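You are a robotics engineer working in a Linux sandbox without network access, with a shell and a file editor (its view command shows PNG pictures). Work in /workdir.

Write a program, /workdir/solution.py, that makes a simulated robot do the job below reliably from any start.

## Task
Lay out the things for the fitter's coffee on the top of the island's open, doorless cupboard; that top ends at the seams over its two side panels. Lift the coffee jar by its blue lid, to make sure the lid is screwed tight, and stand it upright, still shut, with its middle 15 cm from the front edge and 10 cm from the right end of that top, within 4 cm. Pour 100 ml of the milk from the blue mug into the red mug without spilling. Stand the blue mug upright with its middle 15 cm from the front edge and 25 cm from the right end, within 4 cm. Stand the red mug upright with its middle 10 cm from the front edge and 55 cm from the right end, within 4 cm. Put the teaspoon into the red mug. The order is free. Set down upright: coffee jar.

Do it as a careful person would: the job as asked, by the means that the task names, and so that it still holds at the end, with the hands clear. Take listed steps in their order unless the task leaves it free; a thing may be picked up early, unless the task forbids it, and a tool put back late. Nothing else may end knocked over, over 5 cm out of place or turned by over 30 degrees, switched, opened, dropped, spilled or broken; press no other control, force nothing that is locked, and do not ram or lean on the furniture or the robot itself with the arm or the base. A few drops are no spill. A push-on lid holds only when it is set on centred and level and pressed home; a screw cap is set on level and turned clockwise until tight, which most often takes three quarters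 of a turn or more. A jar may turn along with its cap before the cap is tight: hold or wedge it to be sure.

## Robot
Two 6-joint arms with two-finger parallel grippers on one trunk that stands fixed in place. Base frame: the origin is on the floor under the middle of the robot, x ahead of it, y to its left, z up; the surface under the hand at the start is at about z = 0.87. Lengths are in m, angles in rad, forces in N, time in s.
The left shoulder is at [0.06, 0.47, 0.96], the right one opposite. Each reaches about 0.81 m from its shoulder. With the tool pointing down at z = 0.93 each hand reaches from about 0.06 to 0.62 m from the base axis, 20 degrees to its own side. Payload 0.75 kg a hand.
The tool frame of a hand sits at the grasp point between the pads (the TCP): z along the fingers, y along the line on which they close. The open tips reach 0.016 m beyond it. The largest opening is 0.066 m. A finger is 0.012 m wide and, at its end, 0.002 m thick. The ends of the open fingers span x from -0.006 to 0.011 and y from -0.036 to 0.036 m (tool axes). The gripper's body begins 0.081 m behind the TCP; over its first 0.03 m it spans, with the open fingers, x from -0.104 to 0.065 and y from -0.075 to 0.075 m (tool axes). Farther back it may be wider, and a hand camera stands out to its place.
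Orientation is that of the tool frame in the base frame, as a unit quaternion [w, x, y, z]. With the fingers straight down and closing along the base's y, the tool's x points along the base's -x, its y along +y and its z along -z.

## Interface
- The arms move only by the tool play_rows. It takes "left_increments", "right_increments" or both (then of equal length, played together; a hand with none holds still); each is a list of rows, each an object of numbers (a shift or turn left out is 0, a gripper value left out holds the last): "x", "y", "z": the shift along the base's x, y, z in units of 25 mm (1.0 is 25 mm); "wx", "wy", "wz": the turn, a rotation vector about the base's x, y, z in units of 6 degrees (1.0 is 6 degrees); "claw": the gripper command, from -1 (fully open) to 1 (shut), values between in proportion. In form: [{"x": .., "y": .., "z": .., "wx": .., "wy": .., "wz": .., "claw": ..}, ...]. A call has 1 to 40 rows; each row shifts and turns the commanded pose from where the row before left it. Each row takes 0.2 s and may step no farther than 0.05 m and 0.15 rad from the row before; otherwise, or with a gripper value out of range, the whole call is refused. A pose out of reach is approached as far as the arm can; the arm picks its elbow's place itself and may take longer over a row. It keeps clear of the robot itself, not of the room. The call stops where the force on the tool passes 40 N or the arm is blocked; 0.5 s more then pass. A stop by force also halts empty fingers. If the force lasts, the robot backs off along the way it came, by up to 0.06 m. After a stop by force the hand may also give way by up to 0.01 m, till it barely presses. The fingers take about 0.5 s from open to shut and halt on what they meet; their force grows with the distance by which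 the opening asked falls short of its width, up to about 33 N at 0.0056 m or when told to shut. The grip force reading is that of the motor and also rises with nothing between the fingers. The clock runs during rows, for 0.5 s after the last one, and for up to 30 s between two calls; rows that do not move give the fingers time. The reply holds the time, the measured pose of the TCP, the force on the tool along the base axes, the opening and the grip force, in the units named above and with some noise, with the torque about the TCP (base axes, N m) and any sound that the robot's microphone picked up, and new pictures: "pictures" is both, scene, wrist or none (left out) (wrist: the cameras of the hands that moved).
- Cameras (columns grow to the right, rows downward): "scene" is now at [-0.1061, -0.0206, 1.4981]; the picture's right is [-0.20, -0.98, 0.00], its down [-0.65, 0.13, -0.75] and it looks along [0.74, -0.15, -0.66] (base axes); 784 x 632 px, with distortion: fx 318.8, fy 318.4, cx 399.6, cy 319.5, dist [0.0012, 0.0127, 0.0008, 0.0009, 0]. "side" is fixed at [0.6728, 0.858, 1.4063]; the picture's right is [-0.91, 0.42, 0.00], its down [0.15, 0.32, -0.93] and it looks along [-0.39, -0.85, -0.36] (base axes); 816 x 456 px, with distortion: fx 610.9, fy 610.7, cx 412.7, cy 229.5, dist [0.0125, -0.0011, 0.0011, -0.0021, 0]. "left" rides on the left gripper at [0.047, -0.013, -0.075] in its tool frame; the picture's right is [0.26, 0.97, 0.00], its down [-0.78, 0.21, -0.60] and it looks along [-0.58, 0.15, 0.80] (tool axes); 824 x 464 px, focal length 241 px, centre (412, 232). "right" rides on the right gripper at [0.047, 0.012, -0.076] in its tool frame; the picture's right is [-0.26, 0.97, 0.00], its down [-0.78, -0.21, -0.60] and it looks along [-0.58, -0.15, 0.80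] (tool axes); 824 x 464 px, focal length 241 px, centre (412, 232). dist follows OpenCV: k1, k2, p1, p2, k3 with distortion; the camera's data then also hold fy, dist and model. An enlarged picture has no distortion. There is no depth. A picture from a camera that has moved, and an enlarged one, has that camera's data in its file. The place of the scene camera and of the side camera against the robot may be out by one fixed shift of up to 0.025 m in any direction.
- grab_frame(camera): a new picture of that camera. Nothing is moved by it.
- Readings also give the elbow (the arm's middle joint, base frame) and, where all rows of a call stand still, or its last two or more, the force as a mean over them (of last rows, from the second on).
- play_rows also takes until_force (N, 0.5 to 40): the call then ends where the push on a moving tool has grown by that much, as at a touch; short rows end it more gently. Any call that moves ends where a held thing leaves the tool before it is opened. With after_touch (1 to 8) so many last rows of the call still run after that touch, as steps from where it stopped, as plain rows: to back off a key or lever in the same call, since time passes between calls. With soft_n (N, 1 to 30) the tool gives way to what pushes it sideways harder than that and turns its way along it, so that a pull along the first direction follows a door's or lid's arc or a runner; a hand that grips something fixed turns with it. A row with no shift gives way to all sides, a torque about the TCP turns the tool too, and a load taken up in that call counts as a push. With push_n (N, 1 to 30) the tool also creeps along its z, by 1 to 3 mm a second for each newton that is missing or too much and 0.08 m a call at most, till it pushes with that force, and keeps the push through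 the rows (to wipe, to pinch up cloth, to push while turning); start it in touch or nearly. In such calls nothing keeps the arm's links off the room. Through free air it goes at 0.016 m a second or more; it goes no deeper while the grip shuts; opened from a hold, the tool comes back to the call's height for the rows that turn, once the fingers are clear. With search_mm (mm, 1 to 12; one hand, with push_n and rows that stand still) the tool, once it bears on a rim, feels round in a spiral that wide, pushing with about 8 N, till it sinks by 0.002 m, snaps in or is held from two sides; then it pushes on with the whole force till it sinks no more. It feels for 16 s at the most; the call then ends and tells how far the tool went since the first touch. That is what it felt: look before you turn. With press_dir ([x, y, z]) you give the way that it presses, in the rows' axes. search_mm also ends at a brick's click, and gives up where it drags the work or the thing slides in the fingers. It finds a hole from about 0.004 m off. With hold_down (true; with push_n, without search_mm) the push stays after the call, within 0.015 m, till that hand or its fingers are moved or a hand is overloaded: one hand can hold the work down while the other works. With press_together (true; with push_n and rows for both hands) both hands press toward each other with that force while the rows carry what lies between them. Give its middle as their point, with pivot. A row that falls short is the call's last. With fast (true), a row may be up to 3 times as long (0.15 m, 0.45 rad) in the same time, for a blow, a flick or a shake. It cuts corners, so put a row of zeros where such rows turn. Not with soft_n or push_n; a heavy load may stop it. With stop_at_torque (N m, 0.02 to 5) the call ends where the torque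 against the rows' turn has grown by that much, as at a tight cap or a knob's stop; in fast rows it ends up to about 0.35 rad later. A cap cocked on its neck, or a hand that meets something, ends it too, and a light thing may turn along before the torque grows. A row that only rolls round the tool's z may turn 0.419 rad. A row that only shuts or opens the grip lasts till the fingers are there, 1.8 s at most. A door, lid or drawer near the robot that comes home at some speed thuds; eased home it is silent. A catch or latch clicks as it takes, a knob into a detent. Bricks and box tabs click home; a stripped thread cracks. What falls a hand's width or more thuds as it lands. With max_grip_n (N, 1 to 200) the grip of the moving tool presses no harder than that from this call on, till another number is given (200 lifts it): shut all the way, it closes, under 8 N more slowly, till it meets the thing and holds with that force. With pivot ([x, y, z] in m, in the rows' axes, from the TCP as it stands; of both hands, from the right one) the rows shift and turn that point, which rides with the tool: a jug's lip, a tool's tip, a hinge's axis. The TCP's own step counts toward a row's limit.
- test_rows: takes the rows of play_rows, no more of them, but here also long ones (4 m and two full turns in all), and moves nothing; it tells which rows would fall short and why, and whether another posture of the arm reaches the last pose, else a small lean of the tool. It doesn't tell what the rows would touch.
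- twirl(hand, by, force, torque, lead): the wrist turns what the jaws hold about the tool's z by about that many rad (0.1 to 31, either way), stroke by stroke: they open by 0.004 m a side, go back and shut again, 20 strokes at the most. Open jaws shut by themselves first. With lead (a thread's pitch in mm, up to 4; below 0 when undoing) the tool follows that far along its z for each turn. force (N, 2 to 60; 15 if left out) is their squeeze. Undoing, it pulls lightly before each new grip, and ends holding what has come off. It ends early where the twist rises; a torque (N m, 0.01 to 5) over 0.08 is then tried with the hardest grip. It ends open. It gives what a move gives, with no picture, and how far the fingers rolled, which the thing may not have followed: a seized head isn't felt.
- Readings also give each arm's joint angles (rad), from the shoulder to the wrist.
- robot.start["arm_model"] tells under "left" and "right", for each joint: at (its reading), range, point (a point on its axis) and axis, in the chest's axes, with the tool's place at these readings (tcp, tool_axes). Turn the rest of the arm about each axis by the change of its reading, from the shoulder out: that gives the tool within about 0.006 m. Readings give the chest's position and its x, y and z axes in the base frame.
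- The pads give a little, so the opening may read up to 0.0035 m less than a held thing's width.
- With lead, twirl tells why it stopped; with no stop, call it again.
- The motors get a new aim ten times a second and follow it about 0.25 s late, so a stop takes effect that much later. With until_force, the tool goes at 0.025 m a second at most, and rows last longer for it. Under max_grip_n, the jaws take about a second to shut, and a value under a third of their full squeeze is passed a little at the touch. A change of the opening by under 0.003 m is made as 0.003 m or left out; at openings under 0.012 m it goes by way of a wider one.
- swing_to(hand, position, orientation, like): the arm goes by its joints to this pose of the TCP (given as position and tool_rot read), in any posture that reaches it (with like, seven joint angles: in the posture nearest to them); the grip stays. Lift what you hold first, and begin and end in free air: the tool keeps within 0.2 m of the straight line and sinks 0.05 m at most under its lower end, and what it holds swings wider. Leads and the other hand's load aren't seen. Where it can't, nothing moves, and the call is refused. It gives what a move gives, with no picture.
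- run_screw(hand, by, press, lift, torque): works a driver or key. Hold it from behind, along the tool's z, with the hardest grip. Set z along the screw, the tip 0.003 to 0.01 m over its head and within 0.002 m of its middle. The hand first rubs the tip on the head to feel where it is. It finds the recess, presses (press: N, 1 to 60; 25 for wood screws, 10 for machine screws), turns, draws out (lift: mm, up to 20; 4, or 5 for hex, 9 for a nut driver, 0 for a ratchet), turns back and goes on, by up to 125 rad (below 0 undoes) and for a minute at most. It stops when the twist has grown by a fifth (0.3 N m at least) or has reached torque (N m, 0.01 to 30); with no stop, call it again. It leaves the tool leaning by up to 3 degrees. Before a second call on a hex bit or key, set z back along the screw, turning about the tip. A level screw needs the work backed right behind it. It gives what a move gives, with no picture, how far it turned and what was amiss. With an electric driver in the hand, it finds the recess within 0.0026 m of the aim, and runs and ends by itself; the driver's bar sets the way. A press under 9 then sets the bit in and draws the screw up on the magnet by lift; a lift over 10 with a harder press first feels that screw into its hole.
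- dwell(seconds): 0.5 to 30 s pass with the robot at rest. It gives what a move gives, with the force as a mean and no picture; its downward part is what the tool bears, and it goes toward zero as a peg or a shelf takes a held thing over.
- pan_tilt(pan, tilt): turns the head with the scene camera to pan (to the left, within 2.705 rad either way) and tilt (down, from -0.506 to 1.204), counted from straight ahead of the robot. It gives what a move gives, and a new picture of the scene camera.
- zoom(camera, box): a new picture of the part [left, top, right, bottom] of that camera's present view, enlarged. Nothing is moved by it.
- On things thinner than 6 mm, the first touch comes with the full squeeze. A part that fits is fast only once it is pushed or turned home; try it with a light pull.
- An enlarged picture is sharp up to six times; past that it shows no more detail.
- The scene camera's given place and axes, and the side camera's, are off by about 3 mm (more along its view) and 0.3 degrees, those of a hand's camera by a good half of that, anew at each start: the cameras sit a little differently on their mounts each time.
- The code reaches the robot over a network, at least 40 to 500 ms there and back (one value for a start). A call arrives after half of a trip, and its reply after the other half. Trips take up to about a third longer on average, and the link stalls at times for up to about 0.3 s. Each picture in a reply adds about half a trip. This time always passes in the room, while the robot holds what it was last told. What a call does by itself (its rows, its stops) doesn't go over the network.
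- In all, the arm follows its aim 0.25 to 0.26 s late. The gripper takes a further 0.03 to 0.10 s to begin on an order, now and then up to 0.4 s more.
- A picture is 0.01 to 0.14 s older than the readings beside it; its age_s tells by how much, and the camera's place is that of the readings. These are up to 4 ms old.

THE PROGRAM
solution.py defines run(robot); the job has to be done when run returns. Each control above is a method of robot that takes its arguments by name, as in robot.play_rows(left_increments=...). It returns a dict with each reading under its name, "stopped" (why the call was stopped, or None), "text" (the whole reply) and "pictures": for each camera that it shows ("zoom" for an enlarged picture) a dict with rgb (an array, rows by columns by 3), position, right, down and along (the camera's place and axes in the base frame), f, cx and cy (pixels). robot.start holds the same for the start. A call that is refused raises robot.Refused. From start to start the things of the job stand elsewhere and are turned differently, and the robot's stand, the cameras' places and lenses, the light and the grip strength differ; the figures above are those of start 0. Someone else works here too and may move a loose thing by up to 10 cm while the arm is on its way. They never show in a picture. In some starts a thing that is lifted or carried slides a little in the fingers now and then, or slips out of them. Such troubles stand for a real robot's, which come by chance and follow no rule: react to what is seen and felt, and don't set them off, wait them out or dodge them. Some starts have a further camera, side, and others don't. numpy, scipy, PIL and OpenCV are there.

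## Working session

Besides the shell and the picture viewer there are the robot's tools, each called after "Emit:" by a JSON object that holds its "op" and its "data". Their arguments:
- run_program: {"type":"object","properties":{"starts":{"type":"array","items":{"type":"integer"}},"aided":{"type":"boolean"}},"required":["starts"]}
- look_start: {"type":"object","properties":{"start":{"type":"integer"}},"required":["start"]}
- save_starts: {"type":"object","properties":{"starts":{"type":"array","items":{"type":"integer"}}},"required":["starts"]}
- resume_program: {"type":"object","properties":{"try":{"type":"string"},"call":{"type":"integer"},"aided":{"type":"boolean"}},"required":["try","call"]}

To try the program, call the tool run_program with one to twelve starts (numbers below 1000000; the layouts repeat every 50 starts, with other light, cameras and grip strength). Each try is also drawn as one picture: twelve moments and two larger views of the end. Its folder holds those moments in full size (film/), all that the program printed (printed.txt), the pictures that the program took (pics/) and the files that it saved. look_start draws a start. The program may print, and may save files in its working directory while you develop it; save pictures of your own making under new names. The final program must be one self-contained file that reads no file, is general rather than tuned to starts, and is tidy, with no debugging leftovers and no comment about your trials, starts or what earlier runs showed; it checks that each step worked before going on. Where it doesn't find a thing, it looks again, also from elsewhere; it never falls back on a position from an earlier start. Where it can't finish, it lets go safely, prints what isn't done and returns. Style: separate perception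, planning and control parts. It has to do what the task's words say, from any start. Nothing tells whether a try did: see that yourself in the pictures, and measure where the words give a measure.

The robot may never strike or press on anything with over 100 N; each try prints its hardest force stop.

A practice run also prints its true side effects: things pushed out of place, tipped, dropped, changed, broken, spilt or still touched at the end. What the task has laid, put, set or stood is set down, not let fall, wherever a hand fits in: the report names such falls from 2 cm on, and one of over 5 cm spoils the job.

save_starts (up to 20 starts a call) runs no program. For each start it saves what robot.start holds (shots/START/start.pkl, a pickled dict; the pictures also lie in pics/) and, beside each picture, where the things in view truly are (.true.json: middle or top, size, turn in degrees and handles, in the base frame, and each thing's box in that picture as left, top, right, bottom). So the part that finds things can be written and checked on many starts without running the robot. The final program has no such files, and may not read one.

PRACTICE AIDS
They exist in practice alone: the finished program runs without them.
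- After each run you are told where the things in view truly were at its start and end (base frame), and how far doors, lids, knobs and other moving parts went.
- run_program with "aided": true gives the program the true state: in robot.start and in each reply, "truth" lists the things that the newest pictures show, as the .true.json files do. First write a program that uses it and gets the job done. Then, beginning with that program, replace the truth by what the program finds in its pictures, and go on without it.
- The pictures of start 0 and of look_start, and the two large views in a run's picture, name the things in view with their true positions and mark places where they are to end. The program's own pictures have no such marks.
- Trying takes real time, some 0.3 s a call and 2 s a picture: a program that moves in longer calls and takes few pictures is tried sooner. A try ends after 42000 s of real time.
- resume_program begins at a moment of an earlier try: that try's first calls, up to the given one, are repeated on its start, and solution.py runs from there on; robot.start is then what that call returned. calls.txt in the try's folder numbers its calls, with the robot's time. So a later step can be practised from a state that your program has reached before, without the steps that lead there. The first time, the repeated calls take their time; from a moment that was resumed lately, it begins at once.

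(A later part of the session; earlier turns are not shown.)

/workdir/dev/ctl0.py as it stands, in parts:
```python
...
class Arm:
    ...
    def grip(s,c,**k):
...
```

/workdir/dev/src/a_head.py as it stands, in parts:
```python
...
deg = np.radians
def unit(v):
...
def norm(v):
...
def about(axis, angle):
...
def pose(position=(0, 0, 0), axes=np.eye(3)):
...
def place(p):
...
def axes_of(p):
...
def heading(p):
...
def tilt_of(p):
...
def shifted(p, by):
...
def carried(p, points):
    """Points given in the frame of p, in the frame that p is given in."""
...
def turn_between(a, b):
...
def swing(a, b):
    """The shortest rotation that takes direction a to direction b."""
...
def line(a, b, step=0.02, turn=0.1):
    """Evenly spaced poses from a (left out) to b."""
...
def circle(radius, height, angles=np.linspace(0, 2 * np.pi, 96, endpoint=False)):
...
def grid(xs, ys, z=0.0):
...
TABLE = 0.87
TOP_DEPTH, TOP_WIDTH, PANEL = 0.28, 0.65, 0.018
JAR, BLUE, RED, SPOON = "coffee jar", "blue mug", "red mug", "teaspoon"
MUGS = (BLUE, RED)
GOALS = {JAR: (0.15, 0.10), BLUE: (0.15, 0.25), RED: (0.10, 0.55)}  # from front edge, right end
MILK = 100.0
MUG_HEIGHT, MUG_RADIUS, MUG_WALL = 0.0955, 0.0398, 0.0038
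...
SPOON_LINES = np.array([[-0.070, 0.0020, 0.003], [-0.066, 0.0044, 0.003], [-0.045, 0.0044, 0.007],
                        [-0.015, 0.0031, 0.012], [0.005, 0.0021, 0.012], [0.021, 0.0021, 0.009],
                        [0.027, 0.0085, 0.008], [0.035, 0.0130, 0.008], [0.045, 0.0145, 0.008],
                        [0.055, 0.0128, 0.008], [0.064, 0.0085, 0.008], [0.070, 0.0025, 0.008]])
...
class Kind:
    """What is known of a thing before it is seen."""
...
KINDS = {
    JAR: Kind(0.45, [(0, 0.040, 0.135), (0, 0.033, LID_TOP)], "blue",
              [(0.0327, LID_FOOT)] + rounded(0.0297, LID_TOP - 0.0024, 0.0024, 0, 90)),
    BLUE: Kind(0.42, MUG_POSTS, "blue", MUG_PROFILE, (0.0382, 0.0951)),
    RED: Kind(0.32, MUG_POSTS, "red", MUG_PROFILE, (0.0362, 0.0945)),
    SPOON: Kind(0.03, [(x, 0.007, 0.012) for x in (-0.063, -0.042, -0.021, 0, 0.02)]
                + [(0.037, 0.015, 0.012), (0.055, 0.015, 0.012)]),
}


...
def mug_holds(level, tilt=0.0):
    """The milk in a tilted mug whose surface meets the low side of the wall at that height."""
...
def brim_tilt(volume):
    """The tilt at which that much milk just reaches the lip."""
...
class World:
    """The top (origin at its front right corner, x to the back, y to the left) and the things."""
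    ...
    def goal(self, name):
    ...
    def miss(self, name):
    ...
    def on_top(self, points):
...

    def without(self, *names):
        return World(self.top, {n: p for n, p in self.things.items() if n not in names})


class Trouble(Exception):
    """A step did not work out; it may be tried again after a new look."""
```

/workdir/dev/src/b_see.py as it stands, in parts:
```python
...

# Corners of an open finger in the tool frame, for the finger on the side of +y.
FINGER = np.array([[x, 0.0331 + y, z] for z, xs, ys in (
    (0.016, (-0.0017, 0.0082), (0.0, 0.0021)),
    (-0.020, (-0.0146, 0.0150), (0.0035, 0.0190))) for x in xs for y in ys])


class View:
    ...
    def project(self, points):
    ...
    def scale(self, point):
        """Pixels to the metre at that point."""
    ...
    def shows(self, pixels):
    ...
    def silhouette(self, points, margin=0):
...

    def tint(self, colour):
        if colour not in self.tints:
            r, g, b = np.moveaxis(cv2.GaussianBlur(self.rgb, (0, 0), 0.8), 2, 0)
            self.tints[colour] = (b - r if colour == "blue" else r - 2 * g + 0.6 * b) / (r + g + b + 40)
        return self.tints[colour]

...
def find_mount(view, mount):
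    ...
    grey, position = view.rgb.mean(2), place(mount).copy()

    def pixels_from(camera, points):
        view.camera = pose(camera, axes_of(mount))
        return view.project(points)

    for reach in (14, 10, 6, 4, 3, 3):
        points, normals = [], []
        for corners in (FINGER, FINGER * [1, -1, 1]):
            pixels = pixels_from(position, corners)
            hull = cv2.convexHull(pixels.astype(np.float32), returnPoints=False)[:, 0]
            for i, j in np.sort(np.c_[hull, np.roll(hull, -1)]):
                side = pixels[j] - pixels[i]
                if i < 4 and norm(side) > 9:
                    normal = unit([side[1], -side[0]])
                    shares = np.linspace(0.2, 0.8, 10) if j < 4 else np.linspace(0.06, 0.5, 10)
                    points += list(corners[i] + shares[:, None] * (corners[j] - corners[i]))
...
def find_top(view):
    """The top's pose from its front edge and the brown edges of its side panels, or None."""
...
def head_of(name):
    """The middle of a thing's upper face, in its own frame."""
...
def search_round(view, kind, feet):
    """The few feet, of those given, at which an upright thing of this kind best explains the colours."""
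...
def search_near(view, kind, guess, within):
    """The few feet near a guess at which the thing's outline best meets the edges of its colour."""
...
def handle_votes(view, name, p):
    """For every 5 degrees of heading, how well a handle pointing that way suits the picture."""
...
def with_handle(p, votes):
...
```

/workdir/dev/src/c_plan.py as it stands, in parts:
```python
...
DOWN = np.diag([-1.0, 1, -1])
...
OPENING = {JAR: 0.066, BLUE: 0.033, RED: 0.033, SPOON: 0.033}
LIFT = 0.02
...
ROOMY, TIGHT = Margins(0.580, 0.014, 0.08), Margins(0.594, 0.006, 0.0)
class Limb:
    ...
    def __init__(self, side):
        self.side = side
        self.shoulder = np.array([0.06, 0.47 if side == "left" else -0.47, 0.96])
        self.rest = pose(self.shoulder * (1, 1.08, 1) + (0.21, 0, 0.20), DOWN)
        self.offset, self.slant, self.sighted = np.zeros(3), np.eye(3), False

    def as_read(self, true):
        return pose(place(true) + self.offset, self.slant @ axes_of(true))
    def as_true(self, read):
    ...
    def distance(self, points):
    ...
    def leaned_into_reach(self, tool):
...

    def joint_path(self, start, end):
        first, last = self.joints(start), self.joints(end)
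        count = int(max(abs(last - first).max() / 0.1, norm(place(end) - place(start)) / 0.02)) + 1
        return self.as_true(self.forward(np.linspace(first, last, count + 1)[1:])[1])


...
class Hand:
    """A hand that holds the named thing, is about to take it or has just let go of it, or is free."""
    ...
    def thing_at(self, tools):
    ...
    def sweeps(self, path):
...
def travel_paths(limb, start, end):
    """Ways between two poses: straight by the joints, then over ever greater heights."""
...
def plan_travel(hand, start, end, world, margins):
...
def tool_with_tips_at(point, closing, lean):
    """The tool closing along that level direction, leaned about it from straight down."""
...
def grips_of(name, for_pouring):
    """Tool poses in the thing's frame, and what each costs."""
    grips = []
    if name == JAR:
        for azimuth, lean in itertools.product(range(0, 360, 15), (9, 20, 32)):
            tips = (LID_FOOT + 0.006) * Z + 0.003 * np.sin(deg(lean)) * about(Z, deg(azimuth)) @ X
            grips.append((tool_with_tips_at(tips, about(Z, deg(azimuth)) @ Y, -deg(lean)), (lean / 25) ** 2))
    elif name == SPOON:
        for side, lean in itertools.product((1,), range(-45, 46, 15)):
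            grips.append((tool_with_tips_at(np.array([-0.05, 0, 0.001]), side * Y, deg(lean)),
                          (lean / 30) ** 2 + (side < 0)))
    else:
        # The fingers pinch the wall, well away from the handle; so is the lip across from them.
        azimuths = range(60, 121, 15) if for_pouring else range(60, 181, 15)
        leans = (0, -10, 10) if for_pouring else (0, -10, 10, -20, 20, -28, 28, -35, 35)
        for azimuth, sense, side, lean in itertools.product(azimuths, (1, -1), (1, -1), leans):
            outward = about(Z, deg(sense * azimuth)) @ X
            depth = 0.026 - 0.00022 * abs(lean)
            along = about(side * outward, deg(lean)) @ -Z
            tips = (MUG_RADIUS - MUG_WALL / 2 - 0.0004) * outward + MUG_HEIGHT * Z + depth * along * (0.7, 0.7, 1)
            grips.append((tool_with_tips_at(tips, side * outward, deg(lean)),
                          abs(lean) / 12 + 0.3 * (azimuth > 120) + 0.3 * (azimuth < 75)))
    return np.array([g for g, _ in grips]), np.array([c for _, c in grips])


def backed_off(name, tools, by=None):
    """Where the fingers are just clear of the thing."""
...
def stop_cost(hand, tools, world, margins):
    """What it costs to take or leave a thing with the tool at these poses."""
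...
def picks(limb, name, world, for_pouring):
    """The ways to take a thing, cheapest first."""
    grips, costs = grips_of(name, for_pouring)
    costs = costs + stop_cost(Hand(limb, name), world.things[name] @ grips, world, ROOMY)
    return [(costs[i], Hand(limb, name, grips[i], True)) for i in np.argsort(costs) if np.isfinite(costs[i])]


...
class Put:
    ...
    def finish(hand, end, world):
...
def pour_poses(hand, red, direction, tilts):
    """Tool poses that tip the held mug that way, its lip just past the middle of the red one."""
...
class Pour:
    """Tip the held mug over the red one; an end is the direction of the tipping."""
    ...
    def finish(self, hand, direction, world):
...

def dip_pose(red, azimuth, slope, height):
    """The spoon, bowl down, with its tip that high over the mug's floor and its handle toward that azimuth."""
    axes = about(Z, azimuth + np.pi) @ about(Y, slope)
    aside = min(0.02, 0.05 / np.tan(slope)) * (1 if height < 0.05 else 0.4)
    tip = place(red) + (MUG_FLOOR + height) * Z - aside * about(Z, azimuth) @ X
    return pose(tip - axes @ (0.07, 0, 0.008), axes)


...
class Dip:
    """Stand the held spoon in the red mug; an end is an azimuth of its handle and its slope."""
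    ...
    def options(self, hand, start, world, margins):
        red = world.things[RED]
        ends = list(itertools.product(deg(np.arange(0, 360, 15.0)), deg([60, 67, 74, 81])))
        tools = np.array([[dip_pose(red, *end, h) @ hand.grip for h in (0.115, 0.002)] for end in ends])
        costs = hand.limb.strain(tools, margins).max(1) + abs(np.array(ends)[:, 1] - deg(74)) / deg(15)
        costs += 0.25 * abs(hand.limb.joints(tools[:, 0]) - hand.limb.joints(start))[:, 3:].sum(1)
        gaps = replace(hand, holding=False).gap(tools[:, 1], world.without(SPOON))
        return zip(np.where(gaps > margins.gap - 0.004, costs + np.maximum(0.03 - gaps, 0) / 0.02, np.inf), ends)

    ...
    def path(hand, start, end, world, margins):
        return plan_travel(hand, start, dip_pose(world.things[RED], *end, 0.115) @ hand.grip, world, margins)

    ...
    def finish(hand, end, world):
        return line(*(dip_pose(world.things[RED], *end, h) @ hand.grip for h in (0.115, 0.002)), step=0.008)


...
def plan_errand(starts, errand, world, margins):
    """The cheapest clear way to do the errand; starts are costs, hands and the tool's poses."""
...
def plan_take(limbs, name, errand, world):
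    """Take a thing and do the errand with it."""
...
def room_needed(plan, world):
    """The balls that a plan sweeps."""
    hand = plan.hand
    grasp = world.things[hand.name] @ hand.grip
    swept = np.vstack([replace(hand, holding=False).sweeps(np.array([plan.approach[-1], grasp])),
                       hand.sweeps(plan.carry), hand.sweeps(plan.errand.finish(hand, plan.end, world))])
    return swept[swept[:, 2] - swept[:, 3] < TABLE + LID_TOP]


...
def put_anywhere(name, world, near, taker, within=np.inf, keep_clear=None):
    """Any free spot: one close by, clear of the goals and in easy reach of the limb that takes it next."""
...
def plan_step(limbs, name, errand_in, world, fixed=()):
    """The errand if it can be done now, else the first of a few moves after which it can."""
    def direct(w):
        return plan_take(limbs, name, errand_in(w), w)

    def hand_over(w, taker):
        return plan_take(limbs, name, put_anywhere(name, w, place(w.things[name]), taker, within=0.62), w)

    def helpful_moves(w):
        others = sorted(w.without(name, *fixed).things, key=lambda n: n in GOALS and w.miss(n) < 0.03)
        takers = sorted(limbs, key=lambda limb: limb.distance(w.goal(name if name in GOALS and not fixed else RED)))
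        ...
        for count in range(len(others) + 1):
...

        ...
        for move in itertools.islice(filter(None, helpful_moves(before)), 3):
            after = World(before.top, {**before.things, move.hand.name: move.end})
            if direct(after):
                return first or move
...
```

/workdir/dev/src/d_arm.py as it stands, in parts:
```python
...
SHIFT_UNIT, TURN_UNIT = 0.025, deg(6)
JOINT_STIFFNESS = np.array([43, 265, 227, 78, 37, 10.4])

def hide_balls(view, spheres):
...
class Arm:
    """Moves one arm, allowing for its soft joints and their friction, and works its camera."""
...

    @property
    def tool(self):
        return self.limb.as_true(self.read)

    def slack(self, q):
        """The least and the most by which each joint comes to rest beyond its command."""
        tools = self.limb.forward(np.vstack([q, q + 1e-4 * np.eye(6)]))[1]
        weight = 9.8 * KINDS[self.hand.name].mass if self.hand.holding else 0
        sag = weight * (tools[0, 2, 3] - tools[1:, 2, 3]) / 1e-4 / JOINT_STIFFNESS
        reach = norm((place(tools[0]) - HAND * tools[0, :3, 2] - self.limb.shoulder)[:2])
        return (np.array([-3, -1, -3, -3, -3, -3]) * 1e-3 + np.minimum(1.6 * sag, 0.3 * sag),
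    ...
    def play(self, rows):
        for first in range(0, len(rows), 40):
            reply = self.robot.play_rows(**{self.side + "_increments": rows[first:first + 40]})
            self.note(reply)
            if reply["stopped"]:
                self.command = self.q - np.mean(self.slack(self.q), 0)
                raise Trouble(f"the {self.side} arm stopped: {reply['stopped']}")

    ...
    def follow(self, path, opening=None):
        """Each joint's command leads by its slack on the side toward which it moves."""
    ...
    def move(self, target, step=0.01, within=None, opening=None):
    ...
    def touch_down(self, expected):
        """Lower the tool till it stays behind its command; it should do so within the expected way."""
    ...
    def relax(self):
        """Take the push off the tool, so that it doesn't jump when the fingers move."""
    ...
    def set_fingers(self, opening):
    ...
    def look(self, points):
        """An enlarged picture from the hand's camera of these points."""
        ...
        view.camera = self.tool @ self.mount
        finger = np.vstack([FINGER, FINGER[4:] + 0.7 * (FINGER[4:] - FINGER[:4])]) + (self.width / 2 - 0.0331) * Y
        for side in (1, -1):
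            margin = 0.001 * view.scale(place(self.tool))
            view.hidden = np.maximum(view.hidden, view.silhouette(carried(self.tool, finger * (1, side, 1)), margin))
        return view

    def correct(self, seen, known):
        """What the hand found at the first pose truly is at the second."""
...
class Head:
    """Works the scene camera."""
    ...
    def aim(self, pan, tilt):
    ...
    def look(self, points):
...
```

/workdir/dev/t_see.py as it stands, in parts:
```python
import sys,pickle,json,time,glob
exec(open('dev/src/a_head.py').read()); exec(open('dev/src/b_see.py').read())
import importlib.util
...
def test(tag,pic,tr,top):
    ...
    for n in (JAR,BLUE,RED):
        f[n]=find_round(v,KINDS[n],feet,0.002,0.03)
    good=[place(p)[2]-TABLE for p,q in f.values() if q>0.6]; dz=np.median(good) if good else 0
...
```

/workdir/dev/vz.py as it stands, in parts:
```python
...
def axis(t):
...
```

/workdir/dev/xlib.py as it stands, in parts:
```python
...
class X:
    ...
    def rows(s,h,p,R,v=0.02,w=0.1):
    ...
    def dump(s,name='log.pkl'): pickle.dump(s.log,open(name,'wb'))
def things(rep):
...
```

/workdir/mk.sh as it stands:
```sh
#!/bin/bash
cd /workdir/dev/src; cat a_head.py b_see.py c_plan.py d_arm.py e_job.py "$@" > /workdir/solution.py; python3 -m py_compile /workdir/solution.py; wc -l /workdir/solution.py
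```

View /tmp/a.png

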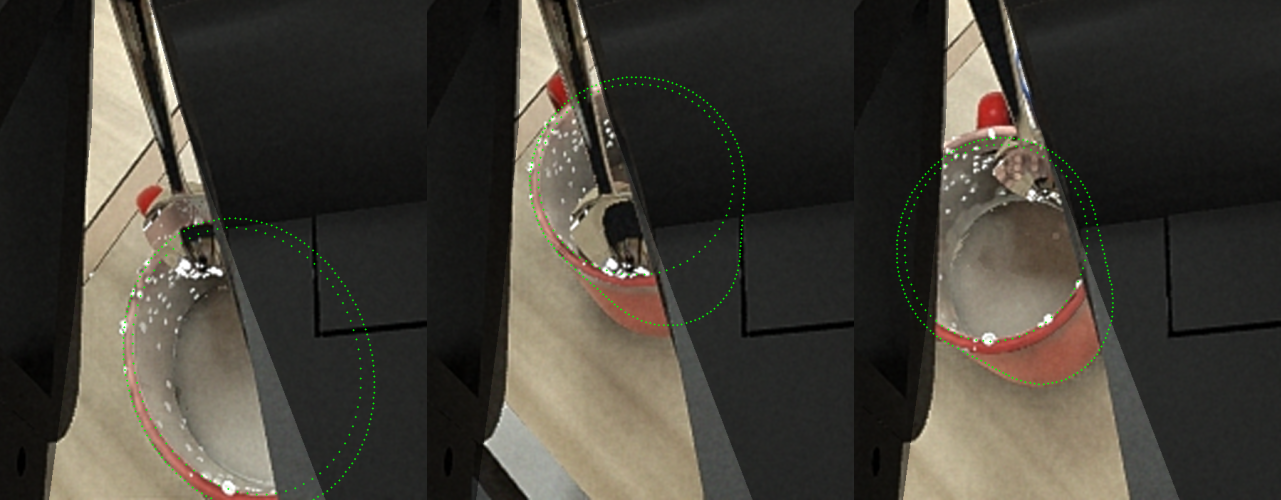

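```bash
cd /workdir && python3 - <<'E'
def sub(p, pairs):
    s=open(p).read()
    for a,b in pairs:
        assert s.count(a)==1,(p,a,s.count(a))
        s=s.replace(a,b)
    open(p,'w').write(s)

sub('dev/src/a_head.py',[
('''MUGS = (BLUE, RED)
''','''STANDING = "teaspoon in the red mug"  # its pose is that of the mug, with x toward the spoon's handle
MUGS = (BLUE, RED)
'''),
('''                + [(0.037, 0.015, 0.012), (0.055, 0.015, 0.012)]),
''','''                + [(0.037, 0.015, 0.012), (0.055, 0.015, 0.012)]),
    STANDING: Kind(0.03, [(0.032, 0.015, 0.125), (0.048, 0.015, 0.138)]),
'''),
('''    def without(self, *names):
        return World(self.top, {n: p for n, p in self.things.items() if n not in names})
''','''    def without(self, *names):
        names += (STANDING,) * (RED in names)
        return World(self.top, {n: p for n, p in self.things.items() if n not in names})
'''),
])
sub('dev/src/b_see.py',[
('''# Corners of an open finger in the tool frame, for the finger on the side of +y.
FINGER = np.array([[x, 0.0331 + y, z] for z, xs, ys in (
    (0.016, (-0.0017, 0.0082), (0.0, 0.0021)),
    (-0.020, (-0.0146, 0.0150), (0.0035, 0.0190))) for x in xs for y in ys])
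''','''# Corners of the open finger on the side of +y, in the tool frame: four at each of four sections.
FINGER = np.array([[x, 0.0331 + y, z] for z, xs, ys in (
    (0.016, (-0.0017, 0.0082), (0.0, 0.0021)),
    (-0.020, (-0.0146, 0.0150), (0.0035, 0.0190)),
    (-0.045, (-0.024, 0.023), (0.008, 0.040)),
    (-0.065, (-0.030, 0.018), (0.012, 0.050))) for x in xs for y in ys])
'''),
('for corners in (FINGER, FINGER * [1, -1, 1]):','for corners in (FINGER[:8], FINGER[:8] * [1, -1, 1]):'),
('''    def tint(self, colour):''','''    def hide(self, points, margin=0):
        self.hidden = np.maximum(self.hidden, self.silhouette(points, margin))

    def tint(self, colour):'''),
])
sub('dev/src/c_plan.py',[
('''        self.offset, self.slant, self.sighted = np.zeros(3), np.eye(3), False
''','''        self.offset, self.slant, self.sighted = np.zeros(3), np.eye(3), False
        self.failures = []  # the names and grips with which it has had trouble
'''),
('''    def joint_path(self, start, end):''','''    def overlooking(self, point, back, height):
        """The tool above a point and short of it, with its camera turned toward it."""
        outward = unit((point - self.shoulder) * (1, 1, 0))
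        axes = about(Z, np.arctan2(outward[1], outward[0])) @ DOWN
        return self.leaned_into_reach(pose(point + height * Z - back * outward, axes))

    def joint_path(self, start, end):'''),
('''        for side, lean in itertools.product((1,), range(-45, 46, 15)):
            grips.append((tool_with_tips_at(np.array([-0.05, 0, 0.001]), side * Y, deg(lean)),
                          (lean / 30) ** 2 + (side < 0)))
''','''        for lean in range(-45, 46, 15):
            grips.append((tool_with_tips_at(np.array([-0.05, 0, 0.001]), Y, deg(lean)), (lean / 30) ** 2))
'''),
('''    return [(costs[i], Hand(limb, name, grips[i], True)) for i''','''    for failed, grip in limb.failures:
        costs += 1.5 * (failed == name) * (norm(turn_between(grips, grip)) < deg(14 if name == SPOON else 35))
    if name == RED and STANDING in world.things:
        pinches = place(np.linalg.inv(world.things[STANDING]) @ world.things[RED] @ grips)
        costs[abs(np.arctan2(pinches[:, 1], pinches[:, 0])) < deg(75)] = np.inf
    return [(costs[i], Hand(limb, name, grips[i], True)) for i'''),
('''    aside = min(0.02, 0.05 / np.tan(slope)) * (1 if height < 0.05 else 0.4)
''','''    aside = min(0.02, 0.05 / np.tan(slope)) * np.interp(height, (0, MUG_HEIGHT), (1, 0.3))
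'''),
('''def dip_pose(red''','''DIP_HEIGHTS = (0.13, 0.004)


def dip_pose(red'''),
('for h in (0.115, 0.002)] for end in ends])','for h in DIP_HEIGHTS] for end in ends])'),
('dip_pose(world.things[RED], *end, 0.115) @ hand.grip, world, margins)','dip_pose(world.things[RED], *end, DIP_HEIGHTS[0]) @ hand.grip, world, margins)'),
('''        return line(*(dip_pose(world.things[RED], *end, h) @ hand.grip for h in (0.115, 0.002)), step=0.008)
''','''        return np.array([dip_pose(world.things[RED], *end, h) for h in np.linspace(*DIP_HEIGHTS, 18)]) @ hand.grip
'''),
('''    swept = np.vstack([replace(hand, holding=False).sweeps(np.array([plan.approach[-1], grasp])),
                       hand.sweeps(plan.carry), hand''','''    carry = plan.carry[:1] if hand.name == SPOON else plan.carry  # the spoon can go over the rest
    swept = np.vstack([replace(hand, holding=False).sweeps(np.array([plan.approach[-1], grasp])),
                       hand.sweeps(carry), hand'''),
('others = sorted(w.without(name, *fixed).things','others = sorted(w.without(name, STANDING, *fixed).things'),
('''            after = World(before.top, {**before.things, move.hand.name: move.end})
''','''            after = World(before.top, {**before.without(move.hand.name).things, move.hand.name: move.end})
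'''),
])
sub('dev/src/d_arm.py',[
('''        finger = np.vstack([FINGER, FINGER[4:] + 0.7 * (FINGER[4:] - FINGER[:4])]) + (self.width / 2 - 0.0331) * Y
        for side in (1, -1):
            margin = 0.001 * view.scale(place(self.tool))
            view.hidden = np.maximum(view.hidden, view.silhouette(carried(self.tool, finger * (1, side, 1)), margin))
''','''        finger = FINGER + (self.width / 2 - 0.0331) * Y
        for side in (1, -1):
            view.hide(carried(self.tool, finger * (1, side, 1)), 0.001 * view.scale(place(self.tool)))
'''),
('''            reply = self.robot.play_rows(**{self.side + "_increments": rows[first:first + 40]})
''','''            try:
                reply = self.robot.play_rows(**{self.side + "_increments": rows[first:first + 40]})
            except self.robot.Refused as refusal:
                reply = {**self.robot.dwell(seconds=0.5), "stopped": refusal}
'''),
('''    def slack(self, q):''','''    @property
    def load(self):
        return self.hand.thing_at(self.tool)

    def grips(self):
        """Whether the fingers stand as wide as the thing that they should hold."""
        least, most = GRIP_WIDTHS[self.hand.name]
        return least < self.width < most

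    def slack(self, q):'''),
('''JOINT_STIFFNESS =''','''GRIP_WIDTHS = {JAR: (0.059, 0.0655), BLUE: (0.0015, 0.012), RED: (0.0015, 0.012), SPOON: (0.0015, 0.012)}
JOINT_STIFFNESS ='''),
])
E
cat > dev/src/e_job.py <<'E'
# ======================================================================================
# The job
# ======================================================================================

HEAD_POSES = [(-0.1, 0.88), (-0.35, 0.8), (0.15, 0.95)]
GOOD_FIT = {JAR: 0.55, BLUE: 0.42, RED: 0.38, SPOON: 0.25}
PLACE_TOLERANCE, MILK_TOLERANCE = 0.024, 8.0
TILT_ALLOWANCE = deg(1.0)  # milk stands a little higher than the lip before it runs


def around(name, p, margin):
    """Points that span a thing and some room round it."""
    return np.vstack([carried(p, circle(radius + margin, h)[::12] + x * X)
                      for x, radius, height in KINDS[name].posts for h in (-0.3 * margin, height + 0.3 * margin)])


def headed(name, p):
    """A frame in the middle of a thing's upper face that leaves out the turn about its axis."""
    return pose(carried(p, head_of(name)), swing(Z, p[:3, 2]))


def on_table(p):
    return pose(place(p) * (1, 1, 0) + TABLE * Z, about(Z, heading(p)))


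class Job:
    def __init__(self, robot):
        self.head = Head(robot)
        self.arms = {side: Arm(robot, side) for side in ("left", "right")}
        self.limbs = [arm.limb for arm in self.arms.values()]
        self.world, self.handles, self.jar_lifted = None, {}, False
        self.spoon_in_red = None  # the standing spoon's pose in the red mug's frame
        self.all_milk, self.in_blue, self.in_red, self.gauged = None, None, 0.0, False

    def note(self, name, p):
        self.world.things[name] = p
        if name == RED and self.spoon_in_red is not None:
            self.world.things[STANDING] = p @ self.spoon_in_red

    # ---- Looking from the head -------------------------------------------------------

    def overview(self):
        view = self.head.look(carried(self.world.top, np.vstack(
            [grid((-0.05, TOP_DEPTH + 0.02), (-0.04, TOP_WIDTH + 0.04), z).reshape(-1, 3) for z in (0, 0.12)])))
        for arm in self.arms.values():
            hide_balls(view, replace(arm.hand, holding=False).sweeps(arm.tool[None]))
            if arm.hand.holding:
                view.hide(around(arm.hand.name, arm.load, 0.01))
        return view

    def find_the_top(self):
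        """Find the top, and the scene camera's true height from the things that stand on it."""
        feet = grid(np.arange(0.15, 0.68, 0.007), np.arange(-0.55, 0.42, 0.007), TABLE).reshape(-1, 3)
        for pan, tilt in HEAD_POSES:
            self.head.aim(pan, tilt)
            view = self.head.look(grid((0.17, 0.66), (-0.58, 0.42), TABLE))
            fits = {n: best_fit(view, KINDS[n], search_round(view, KINDS[n], feet), 0.002, 0.03) for n in GOALS}
            errors = [place(p)[2] - TABLE for n, (p, fit) in fits.items() if fit > GOOD_FIT[n]]
            error = np.median(errors) if errors else 0.0
            self.head.too_high += error
            view.camera = shifted(view.camera, -error * Z)
            top = find_top(view)
            if top is not None:
                self.world = World(top)
                return
        raise Trouble("the cupboard's top was not found")

    def spot(self, view, name, exact=True):
        """Where this picture shows the thing standing or lying on the top, or None."""
        world, old = self.world, self.world.things.get(name)
        if name == SPOON:
            p, fit = find_spoon(view, world)
            hidden = [view.shows(view.project(carried(q, SPOON_LINES * (1, 0, 1)))).mean() < 0.9
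                      for q in (p, p if old is None else old)]
            fit = 0 if hidden[0] else fit - 0.15 * hidden[1]
        else:
            feet = carried(world.top, grid(np.arange(0, TOP_DEPTH + 0.02, 0.006),
                                           np.arange(-0.05, TOP_WIDTH + 0.06, 0.006)).reshape(-1, 3))
            p, fit = best_fit(view, KINDS[name], search_round(view, KINDS[name], feet),
                              *((0.002, 0.001) if exact else (0.05, 0.02)))
        if fit < GOOD_FIT[name]:
            return None
        p = on_table(p)
        if name in MUGS:
            votes = handle_votes(view, name, p)
            if old is not None and norm(place(old) - place(p)) < 0.02:
                votes += 2 * np.cos(deg(np.arange(0, 360, 5.0)) - heading(old))
            self.handles[name], p = votes, with_handle(p, votes)
        return p

    def loose_things(self):
        taken = [arm.hand.name for arm in self.arms.values() if arm.hand.holding]
        taken += [SPOON] * (self.spoon_in_red is not None)
        return [name for name in (JAR, BLUE, RED, SPOON) if name not in taken]

    def views(self):
        """The usual view; then, for what that doesn't show, with the head turned and from the hands."""
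        yield self.overview(), True
        for pan, tilt in HEAD_POSES[1:] + HEAD_POSES[:1]:
            self.head.aim(pan, tilt)
            yield self.overview(), True
        for arm, across in ((self.arms["left"], 0.50), (self.arms["right"], 0.18)):
            middle = carried(self.world.top, (TOP_DEPTH / 2, across, 0))
            self.travel(arm, arm.limb.overlooking(middle, 0, 0.27))
            view = arm.look(middle + grid((-0.15, 0.15), (-0.22, 0.22)))
            self.rest(arm)
            yield view, False

    def survey(self):
        """With the arms at rest, find everything anew."""
        missing = self.loose_things()
        for view, exact in self.views():
            for name in list(missing):
                p = self.spot(view, name, exact)
                if p is not None:
                    self.note(name, p)
                    missing.remove(name)
            if not missing:
                break
        self.world = self.world.without(*missing)

    def glance(self):
        """While an arm is at work, note what can be seen, and tell whether anything has been moved."""
        view, moved = self.overview(), False
        for name in self.loose_things():
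            p, old = self.spot(view, name), self.world.things.get(name)
            if p is not None and old is not None and norm(place(p) - place(old)) > 0.012:
                self.note(name, p)
                moved = True
        return moved

    def locate_load(self, arm, view=None):
        """See where the held thing truly is, and so the hand; tell whether it could be seen."""
        name, expected = arm.hand.name, arm.load
        if name == SPOON:
            return False
        view = view or self.head.look(around(name, expected, 0.04))
        seen, fit = fit_round(view, KINDS[name], expected, 0.06, 0.01)
        if fit < GOOD_FIT[name] + 0.05 or norm(place(seen) - place(expected)) > 0.03:
            return False
        arm.correct(expected, seen)
        return True

    # ---- Looking from the hand -------------------------------------------------------

    def sight(self, arm, name, within):
        """Find a thing with the hand's camera, and learn from it where the hand truly is."""
        known, kind = self.world.things[name], KINDS[name]
        view = arm.look(around(name, known, within + 0.005))
        if name == SPOON:
            seen, fit = find_spoon(view, self.world, known, within)
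        else:
            seen, fit = best_fit(view, kind, search_near(view, kind, known, within), 0.06, 0.02)
        # Full fingers leave only a narrow gap to look through.
        if fit < GOOD_FIT[name] * (0.6 if arm.hand.holding else 1) or tilt_of(seen) > deg(12):
            raise Trouble(f"the {name} is not where it was seen")
        if name == SPOON:
            self.note(name, pose(place(known), axes_of(seen)))
        elif name in MUGS and not arm.hand.holding:
            self.note(name, with_handle(known, self.handles[name] + handle_votes(view, name, seen)))
        arm.correct(headed(name, seen), headed(name, known))
        for limb in self.limbs:
            if not limb.sighted:
                limb.offset = arm.limb.offset
        return view, seen

    def check_hold(self, arm):
        """Make sure that the thing is still in the fingers, and see how it sits there now."""
        name = arm.hand.name
        if not arm.grips():
            raise Trouble(f"the {name} is not in the fingers")
        if name != SPOON:
            view = arm.look(around(name, arm.load, 0.01))
            seen, fit = fit_round(view, KINDS[name], arm.load, 0.1, 0.02)
            if fit < 0.8 * GOOD_FIT[name]:
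                raise Trouble(f"the {name} doesn't sit in the fingers as it should")
            arm.hand = replace(arm.hand, grip=np.linalg.inv(seen) @ arm.tool)

    def look_into(self, name):
        """Close views into a standing mug, from the head and from the nearer hand, each with the mug's pose."""
        known = self.world.things[name]
        view = self.head.look(around(name, known, 0.02))
        from_head = view, fit_round(view, KINDS[name], known, 0.003, 0.003)[0]
        arm = min(self.arms.values(), key=lambda a: a.limb.distance(place(known)))
        self.travel(arm, arm.limb.overlooking(place(known), 0.07, 0.21))
        from_hand = self.sight(arm, name, 0.035)
        self.rest(arm)
        return from_head, from_hand

    # ---- Handling --------------------------------------------------------------------

    def travel(self, arm, target, opening=None):
        path = self.world and plan_travel(arm.hand, arm.tool, target, self.world, TIGHT)
        if path is None:
            path = list(travel_paths(arm.limb, arm.tool, target))[0 if place(arm.tool)[2] > TABLE + 0.22 else 3]
        arm.follow(path[1:], opening)

    def rest(self, arm):
        arm.hand = Hand(arm.limb)
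        if norm(place(arm.read) - place(arm.limb.rest)) > 0.02:
            self.travel(arm, arm.limb.as_true(arm.limb.rest), 0.066)

    def reach_for(self, arm, plan):
        """Hover over the thing and make sure that the plan still holds."""
        name = plan.hand.name
        arm.follow(plan.approach[1:])
        if self.glance():
            raise Trouble("something was moved")
        self.sight(arm, name, 0.035)
        tool = self.world.things[name] @ plan.hand.grip
        if not np.isfinite(stop_cost(plan.hand, tool[None], self.world, TIGHT)[0]):
            raise Trouble(f"the {name} has to be taken in another way")

    def grasp(self, arm, hand):
        name = hand.name

        def tool():
            return self.world.things[name] @ hand.grip

        # The lid is nearly as wide as the jaws open: they go down short of its middle and slide on.
        short = 0.015 * unit(tool()[:3, 0] * (1, 1, 0)) * (name == JAR)
        arm.hand = replace(hand, holding=False)
        arm.move(shifted(backed_off(name, tool()), short), within=0.002, opening=OPENING[name])
        self.sight(arm, name, 0.012)
        if name == JAR:
            arm.move(shifted(tool(), short), 0.006, within=0.0012)
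            self.sight(arm, name, 0.012)
            arm.move(shifted(tool(), short), 0.006, within=0.001)
            arm.move(tool(), 0.002)
        elif name == SPOON:
            arm.move(shifted(tool(), 0.012 * Z), 0.006, within=0.002)
            arm.touch_down(0.012)
            arm.relax()
        else:
            arm.move(tool(), 0.007, within=0.002)
        arm.set_fingers(0)
        if not arm.grips():
            raise Trouble(f"the fingers missed the {name}")
        arm.hand, self.world = hand, self.world.without(name)
        arm.move(shifted(arm.tool, LIFT * Z), 0.005)
        self.check_hold(arm)

    def carry(self, arm, errand_in):
        """Take the held thing to where the errand is done, and give the plan that was followed."""
        for _ in range(4):
            plan = plan_errand([(0, arm.hand, arm.tool)], errand_in(self.world), self.world, TIGHT)
            if plan is None:
                break
            arm.follow(plan.carry[1:])
            self.check_hold(arm)
            if not self.glance():
                return plan
        raise Trouble(f"there is no clear way for the {arm.hand.name}")

    def set_down(self, arm, end):
        self.locate_load(arm)
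        end = pose(place(end), about(Z, heading(arm.load)))
        arm.move(shifted(end, 0.009 * Z) @ arm.hand.grip, 0.006)
        arm.touch_down(place(arm.load)[2] - TABLE)
        self.note(arm.hand.name, end)
        self.let_go(arm)

    def let_go(self, arm):
        name = arm.hand.name
        arm.hand = replace(arm.hand, holding=False)
        arm.relax()
        arm.set_fingers(OPENING[name])
        arm.move(backed_off(name, arm.tool, 0.045), 0.007)
        self.rest(arm)

    def lift_jar(self, arm):
        """Raise the jar well clear of the top, hanging by its lid."""
        low = arm.tool
        arm.move(shifted(low, 0.06 * Z))
        self.check_hold(arm)
        self.jar_lifted = True
        arm.move(low)

    # ---- Milk and spoon --------------------------------------------------------------

    def milk_in(self, name):
        """The milk in a standing mug, or None where its line isn't plain."""
        level, plainness = max((milk_level(*look) for look in self.look_into(name)), key=lambda found: found[1])
        return mug_holds(level) if plainness > 0.3 else None

    def gauge(self):
        """Measure the milk. What was poured shows in the tilt reached and in the levels of both mugs."""
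        blue = self.milk_in(BLUE)
        if self.in_blue is None:
            self.all_milk, self.in_blue = blue, blue or 1.7 * MILK
        else:
            gone = self.all_milk and blue and self.all_milk - blue
            estimates = [amount for amount in (self.milk_in(RED), gone) if amount is not None]
            self.in_red = np.median(estimates + [self.in_red] * bool(self.all_milk or not estimates))
        self.gauged = True

    def line_up(self, arm, errand, direction):
        """Bring the blue mug's lip over the red one, with both in one picture."""
        for _ in range(4):
            known = self.world.things[RED]
            view = self.head.look(np.vstack([around(RED, known, 0.03), around(BLUE, arm.load, 0.03)]))
            red, fit = fit_round(view, KINDS[RED], known, 0.003, 0.002)
            if fit < GOOD_FIT[RED] or norm(place(red) - place(known)) > 0.012:
                raise Trouble("the red mug is not where it was seen")
            self.note(RED, pose(place(red), axes_of(known)))
            if not self.locate_load(arm, view):
                raise Trouble("the blue mug can't be seen over the red one")
            target = pour_poses(arm.hand, self.world.things[RED], direction, errand.ready_tilt)
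            if norm(place(target) - place(arm.tool)) < 0.004 and norm(turn_between(arm.tool, target)) < deg(2):
                return
            arm.move(target, 0.006, within=0.002)
        raise Trouble("the blue mug didn't come to rest over the red one")

    def pour(self, arm, errand, direction):
        """Tip the mug till it can hold only what is to stay in it."""
        self.line_up(arm, errand, direction)
        amount = min(MILK - self.in_red, self.in_blue - 3)
        last = min(brim_tilt(self.in_blue - amount) + TILT_ALLOWANCE, deg(88))
        count = int((last - errand.ready_tilt) / deg(2)) + 1
        down = np.r_[np.linspace(errand.ready_tilt, last, count + 1)[1:], [last] * 6]
        up = np.r_[np.arange(last - deg(5), deg(35), -deg(5)), [deg(35)] * 4]
        self.in_blue, self.in_red, self.gauged = self.in_blue - amount, self.in_red + amount, False
        try:
            arm.follow(pour_poses(arm.hand, self.world.things[RED], direction, down))
        finally:
            arm.follow(pour_poses(arm.hand, self.world.things[RED], direction, up[up < tilt_of(arm.load)]))

    def after_pouring(self, world):
        """The blue mug goes where the right arm can take it, and out of the spoon's way."""
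        dip = SPOON in world.things and plan_take(self.limbs, SPOON, Dip(), world)
        return put_anywhere(BLUE, world, place(world.things[RED]), self.arms["right"].limb,
                            keep_clear=room_needed(dip, world) if dip else None)

    def dip(self, arm, end):
        for within in (0.035, 0.012):
            self.sight(arm, RED, within)
            arm.move(Dip.finish(arm.hand, end, self.world)[0], within=0.002)
        arm.follow(Dip.finish(arm.hand, end, self.world)[1:])
        self.check_hold(arm)
        self.spoon_in_red = pose(axes=about(Z, end[0] - heading(self.world.things[RED])))
        self.note(RED, self.world.things[RED])
        self.let_go(arm)

    # ---- The order of work -----------------------------------------------------------

    def attempt(self, name, errand_in, fixed=()):
        """Do an errand with a thing, or a move that clears the way for it."""
        if any(needed not in self.world.things for needed in (name, *fixed)):
            raise Trouble("a thing can't be found")
        plan = plan_step(self.limbs, name, errand_in, self.world, fixed)
        if plan is None:
            raise Trouble(f"no way was found to handle the {name}")
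        try:
            self.carry_out(plan)
        except Trouble:
            plan.hand.limb.failures.append((plan.hand.name, plan.hand.grip))
            raise

    def carry_out(self, plan):
        arm, name, errand = self.arms[plan.hand.limb.side], plan.hand.name, plan.errand
        self.reach_for(arm, plan)
        self.grasp(arm, plan.hand)
        end = self.carry(arm, lambda world: errand).end
        if isinstance(errand, Pour):
            self.pour(arm, errand, end)
            self.set_down(arm, self.carry(arm, self.after_pouring).end)
        elif isinstance(errand, Dip):
            self.dip(arm, end)
        else:
            if name == JAR and not self.jar_lifted and norm(place(end) - self.world.goal(JAR)) < PLACE_TOLERANCE:
                self.lift_jar(arm)
            self.set_down(arm, end)

    def recover(self, arm):
        """After trouble: set down what is still held, and bring the arm to rest."""
        name = arm.hand.name
        if arm.hand.holding and arm.grips():
            self.glance()
            errand = put_anywhere(name, self.world, place(arm.load), arm.limb)
            plan = plan_errand([(0, arm.hand, arm.tool)], errand, self.world, TIGHT)
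            if plan:
                arm.follow(plan.carry[1:])
            self.set_down(arm, plan.end if plan else on_table(arm.load))
        elif name:
            self.let_go(arm)
        else:
            self.rest(arm)

    def make_safe(self):
        for arm in self.arms.values():
            for remedy in (self.recover, self.recover, self.recover):
                try:
                    remedy(arm)
                    break
                except Trouble as trouble:
                    print(f"While freeing the {arm.side} arm: {trouble}.")

    def stands(self, name):
        return name in self.world.things and self.world.miss(name) < PLACE_TOLERANCE

    def stand(self, name):
        self.attempt(name, functools.partial(put_at_goal, name))

    def pour_milk(self):
        if any(name not in self.world.things for name in MUGS) or self.spoon_in_red is not None:
            raise Trouble("the mugs are not ready")
        if not self.gauged:
            self.gauge()
        else:
            self.attempt(BLUE, lambda world: Pour(max(brim_tilt(self.in_blue) - deg(14), deg(30))), (RED,))

    def steps(self):
        """Each step's words, whether it is done, and how to work on it."""
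        return [("lifting the jar and standing it in its place",
                 lambda: self.jar_lifted and self.stands(JAR), lambda: self.stand(JAR)),
                ("standing the red mug in its place", lambda: self.stands(RED), lambda: self.stand(RED)),
                ("pouring the milk", lambda: self.gauged and self.in_red > MILK - MILK_TOLERANCE, self.pour_milk),
                ("putting the spoon into the red mug",
                 lambda: self.spoon_in_red is not None, lambda: self.attempt(SPOON, lambda world: Dip(), (RED,))),
                ("standing the blue mug in its place", lambda: self.stands(BLUE), lambda: self.stand(BLUE))]

    def work(self):
        self.make_safe()
        self.find_the_top()
        self.survey()
        for _, (words, done, work_on) in itertools.product(range(3), self.steps()):
            troubles = 0
            for _ in range(10):
                if done() or troubles == 4:
                    break
                try:
                    work_on()
                except Trouble as trouble:
                    print(f"While {words}: {trouble}.")
                    troubles += 1
                    self.make_safe()
                self.survey()


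def run(robot):
    job = Job(robot)
    try:
        job.work()
    except Trouble as trouble:
        print(f"Giving up: {trouble}.")
        job.make_safe()
    undone = [words for words, done, _ in job.steps() if job.world is None or not done()]
    print("Not done: " + "; ".join(undone) + "." if undone else "The coffee things are laid out.")
E
cat > dev/src/z_debug.py <<'E'


# ================= DEBUG (dev builds only) =================
import time as _time, pickle as _pickle, os as _os
np.set_printoptions(precision=1, suppress=True, linewidth=200)
_LOG = open('log.txt', 'w'); _S = dict(truth={}, clock=0, n=0, pic=0, rec=[], looks=[]); _CFG = dict(replay=None, record=False)
def log(*a):
    print(f"[{_S['n']} t{_S['clock']:.0f}]", *a, file=_LOG, flush=True)
def _truth(name):
    return _S['truth'].get(name)
class _Proxy:
    def __init__(s, r):
        s._r = r; s.start = r.start; s.Refused = r.Refused; s._old = []
        if _CFG['replay']:
            path, n = _CFG['replay']; old = _pickle.load(open(path + '/replies.pkl', 'rb')); s.start = old[0]; s._old = old[1:n + 1]
        s._see(s.start)
    def _see(s, rep):
        _S['rec'].append(rep); _S['clock'] = rep.get('clock', _S['clock']); _S['last_reply'] = rep
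        if rep.get('stopped'): log('STOPPED', rep['stopped'], '|', rep['text'][:200].replace('\n', ' '))
        t = rep.get('text', ''); W = ('thud', 'heard', 'sound', 'click', 'crack', 'short')
        if any(w in t for w in W): log('SOUND', [l[:200] for l in t.split('\n') if any(w in l for w in W)])
        if rep.get('truth'):
            T = rep['truth'] if isinstance(rep['truth'], list) else rep['truth']['things']; _S['mugs'] = [t for t in T if t['name'] == 'mug']
            for t in T: _S['truth'][t['name']] = t
    def __getattr__(s, k):
        f = getattr(s._r, k)
        def call(**kw):
            rep = s._old.pop(0) if s._old else f(**kw); _S['n'] += 1; s._see(rep); return rep
        return call
def _wrap(cls, name, after=None, before=None):
    f = getattr(cls, name)
    def g(self, *a, **k):
        b = before(self, *a, **k) if before else None
        r = f(self, *a, **k)
        if after: after(self, r, b, *a, **k)
        return r
    setattr(cls, name, g)
def _keep(tag, view, **more):
    if len(_S['looks']) < 60: _S['looks'].append(dict(tag=tag, n=_S['n'], rgb=view.rgb.astype(np.uint8), camera=view.camera, focal=view.focal, centre=view.centre, hidden=view.hidden > 0, **more))
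def _mm(v): return np.round(np.asarray(v) * 1e3, 1)
def _w(job): return ' '.join(f"{n.split()[0]}{np.round(job.world.on_top(place(p))[:2]*1e3).astype(int)}{np.degrees(heading(p)):.0f}" for n, p in job.world.things.items())
def _tr(name):
    if name in MUGS: return [(t['centre'], t['yaw'], t['tilt']) for t in _S.get('mugs', [])]
    t = _truth(name); return t and (t['centre'], t['yaw'], t['tilt'])
_fit0 = fit_round; _fs0 = find_spoon; _ml0 = milk_level; _bf0 = best_fit
def fit_round(view, kind, *a, **k):
    r = _fit0(view, kind, *a, **k); _S['fit'] = r[1]; _S['last'] = (view, kind, r[0]); return r
def best_fit(view, *a, **k):
    r = _bf0(view, *a, **k); _S['fit'] = r[1]; _S['last'] = (view, None, r[0]); return r
def find_spoon(view, *a, **k):
    r = _fs0(view, *a, **k); _S['fit'] = r[1]; _S['last'] = (view, None, r[0]); return r
def milk_level(view, p):
    r = _ml0(view, p); log(f' level {r[0]*1e3:.1f} plain {r[1]:.2f} ml {mug_holds(r[0]):.0f}'); _keep('level', view, p=p); return r
def _slant(arm): return np.degrees(Rotation.from_matrix(arm.limb.slant).as_rotvec())
_wrap(Job, 'survey', lambda j, r, b: log('survey', _w(j)))
_wrap(Job, 'gauge', lambda j, r, b: log('GAUGE all', j.all_milk, 'blue', j.in_blue, 'red', j.in_red))
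_wrap(Job, 'glance', lambda j, r, b: r and log('MOVED', _w(j)))
_wrap(Job, 'find_the_top', lambda j, r, b: log('top', _mm(place(j.world.top)), np.degrees(heading(j.world.top)), 'dz', _mm(j.head.too_high)))
_wrap(Job, 'carry_out', before=lambda j, p: log('PLAN', p.hand.limb.side, p.hand.name, type(p.errand).__name__, 'lean', round(np.degrees(np.arccos(-p.hand.grip[2, 2]))), 'az', round(np.degrees(np.arctan2(p.hand.grip[1, 3], p.hand.grip[0, 3]))), 'end', _mm(j.world.on_top(place(p.end))[:2]) if isinstance(p.errand, Put) else np.degrees(p.end)))
def _sight(j, r, b, arm, n, w):
    log(f" sight {n.split()[0]} {_S['fit']:.2f} off", _mm(arm.limb.offset), 'slant', _slant(arm), f"head {np.degrees(heading(j.world.things[n])):.0f}")
    if arm.hand.holding: _keep('dip', r[0], p=r[1], load=arm.hand.thing_at(r[0].camera @ np.linalg.inv(arm.mount))); log('  spoon believed', _mm(carried(arm.load, 0.007 * Z)), f'{np.degrees(tilt_of(arm.load)):.0f}', 'red', _mm(place(j.world.things[RED])), _tr(SPOON), _tr(RED))
_wrap(Job, 'sight', _sight)
def _hold(j, r, b, arm):
    a, c = np.linalg.inv(b), np.linalg.inv(arm.hand.grip); h = head_of(arm.hand.name)
    log(f" hold {_S['fit']:.2f} w {arm.width*1e3:.1f} moved", _mm(carried(c, h) - carried(a, h)), np.degrees(turn_between(a, c)))
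_wrap(Job, 'check_hold', _hold, lambda j, arm: arm.hand.grip)
_wrap(Job, 'locate_load', lambda j, r, b, arm, *a: log(f" locate {r} {_S['fit']:.2f} off", _mm(arm.limb.offset), 'slant', _slant(arm), f'tilt {np.degrees(tilt_of(arm.load)):.1f}'))
_wrap(Arm, 'touch_down', lambda a, r, b, e: log(f" touch exp {e*1e3:.1f} went {(b[0]-place(a.read)[2])*1e3:.1f} calls {_S['n']-b[1]}"), lambda a, e: (place(a.read)[2], _S['n']))
def _pour_before(j, arm, *a): _S['pouring'] = j
def _follow(arm, r, b, path, *a):
    j = _S.get('pouring')
    if j and arm.hand.holding and len(path) > 7 and np.allclose(path[-1], path[-5]) and tilt_of(arm.load) > deg(50):
        e = arm.load; v = j.head.look(np.vstack([around(BLUE, e, 0.02), around(RED, j.world.things[RED], 0.02)])); p, q = _fit0(v, KINDS[BLUE], e, 0.06, 0.01)
        log(f" FULL want {np.degrees(tilt_of(arm.hand.thing_at(path[-1]))):.1f} read {np.degrees(tilt_of(e)):.1f} seen {np.degrees(tilt_of(p)):.1f} q {q:.2f} d", _mm(place(p) - place(e)), [t[2] for t in _tr(BLUE)]); _S['pouring'] = None
_wrap(Job, 'pour', before=_pour_before); _wrap(Arm, 'follow', _follow)
def _dipped(j, r, b, *a):
    for v, p in j.look_into(RED): _keep('standing', v, p=p, known=j.world.things[STANDING], truth=_truth(SPOON))
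_wrap(Job, 'dip', _dipped)
def _rec(j):
    if j.world and 'last' in _S: _keep('trouble', _S['last'][0], p=_S['last'][2]); log('RECOVER', [(a.hand.name, a.hand.holding, a.width) for a in j.arms.values()], f"fit {_S.get('fit',0):.2f}")
_wrap(Job, 'make_safe', before=_rec)
_print0 = print
def print(*a, **k):
    _print0(*a, **k)
    if 'file' not in k: log('PRINT', *a)
_run0 = run
def run(robot):
    try: _run0(_Proxy(robot))
    finally:
        _pickle.dump(_S['looks'], open('looks.pkl', 'wb'))
        if _CFG['record']: _pickle.dump(_S['rec'], open('replies.pkl', 'wb'))
E
sed -i 's/find_round(v,KINDS\[n\],feet,0.002,0.03)/best_fit(v,KINDS[n],search_round(v,KINDS[n],feet),0.002,0.03)/' dev/t_see.py
echo "_CFG['record']=True" > dev/src/z_rec.py; ./mk.sh z_debug.py z_rec.py; df -h /workdir | tail -1; du -sh runs/012_start1
```

```text
1861 /workdir/solution.py
/dev/vda        252G  2.4G   79G   3% /
79M	runs/012_start1
```

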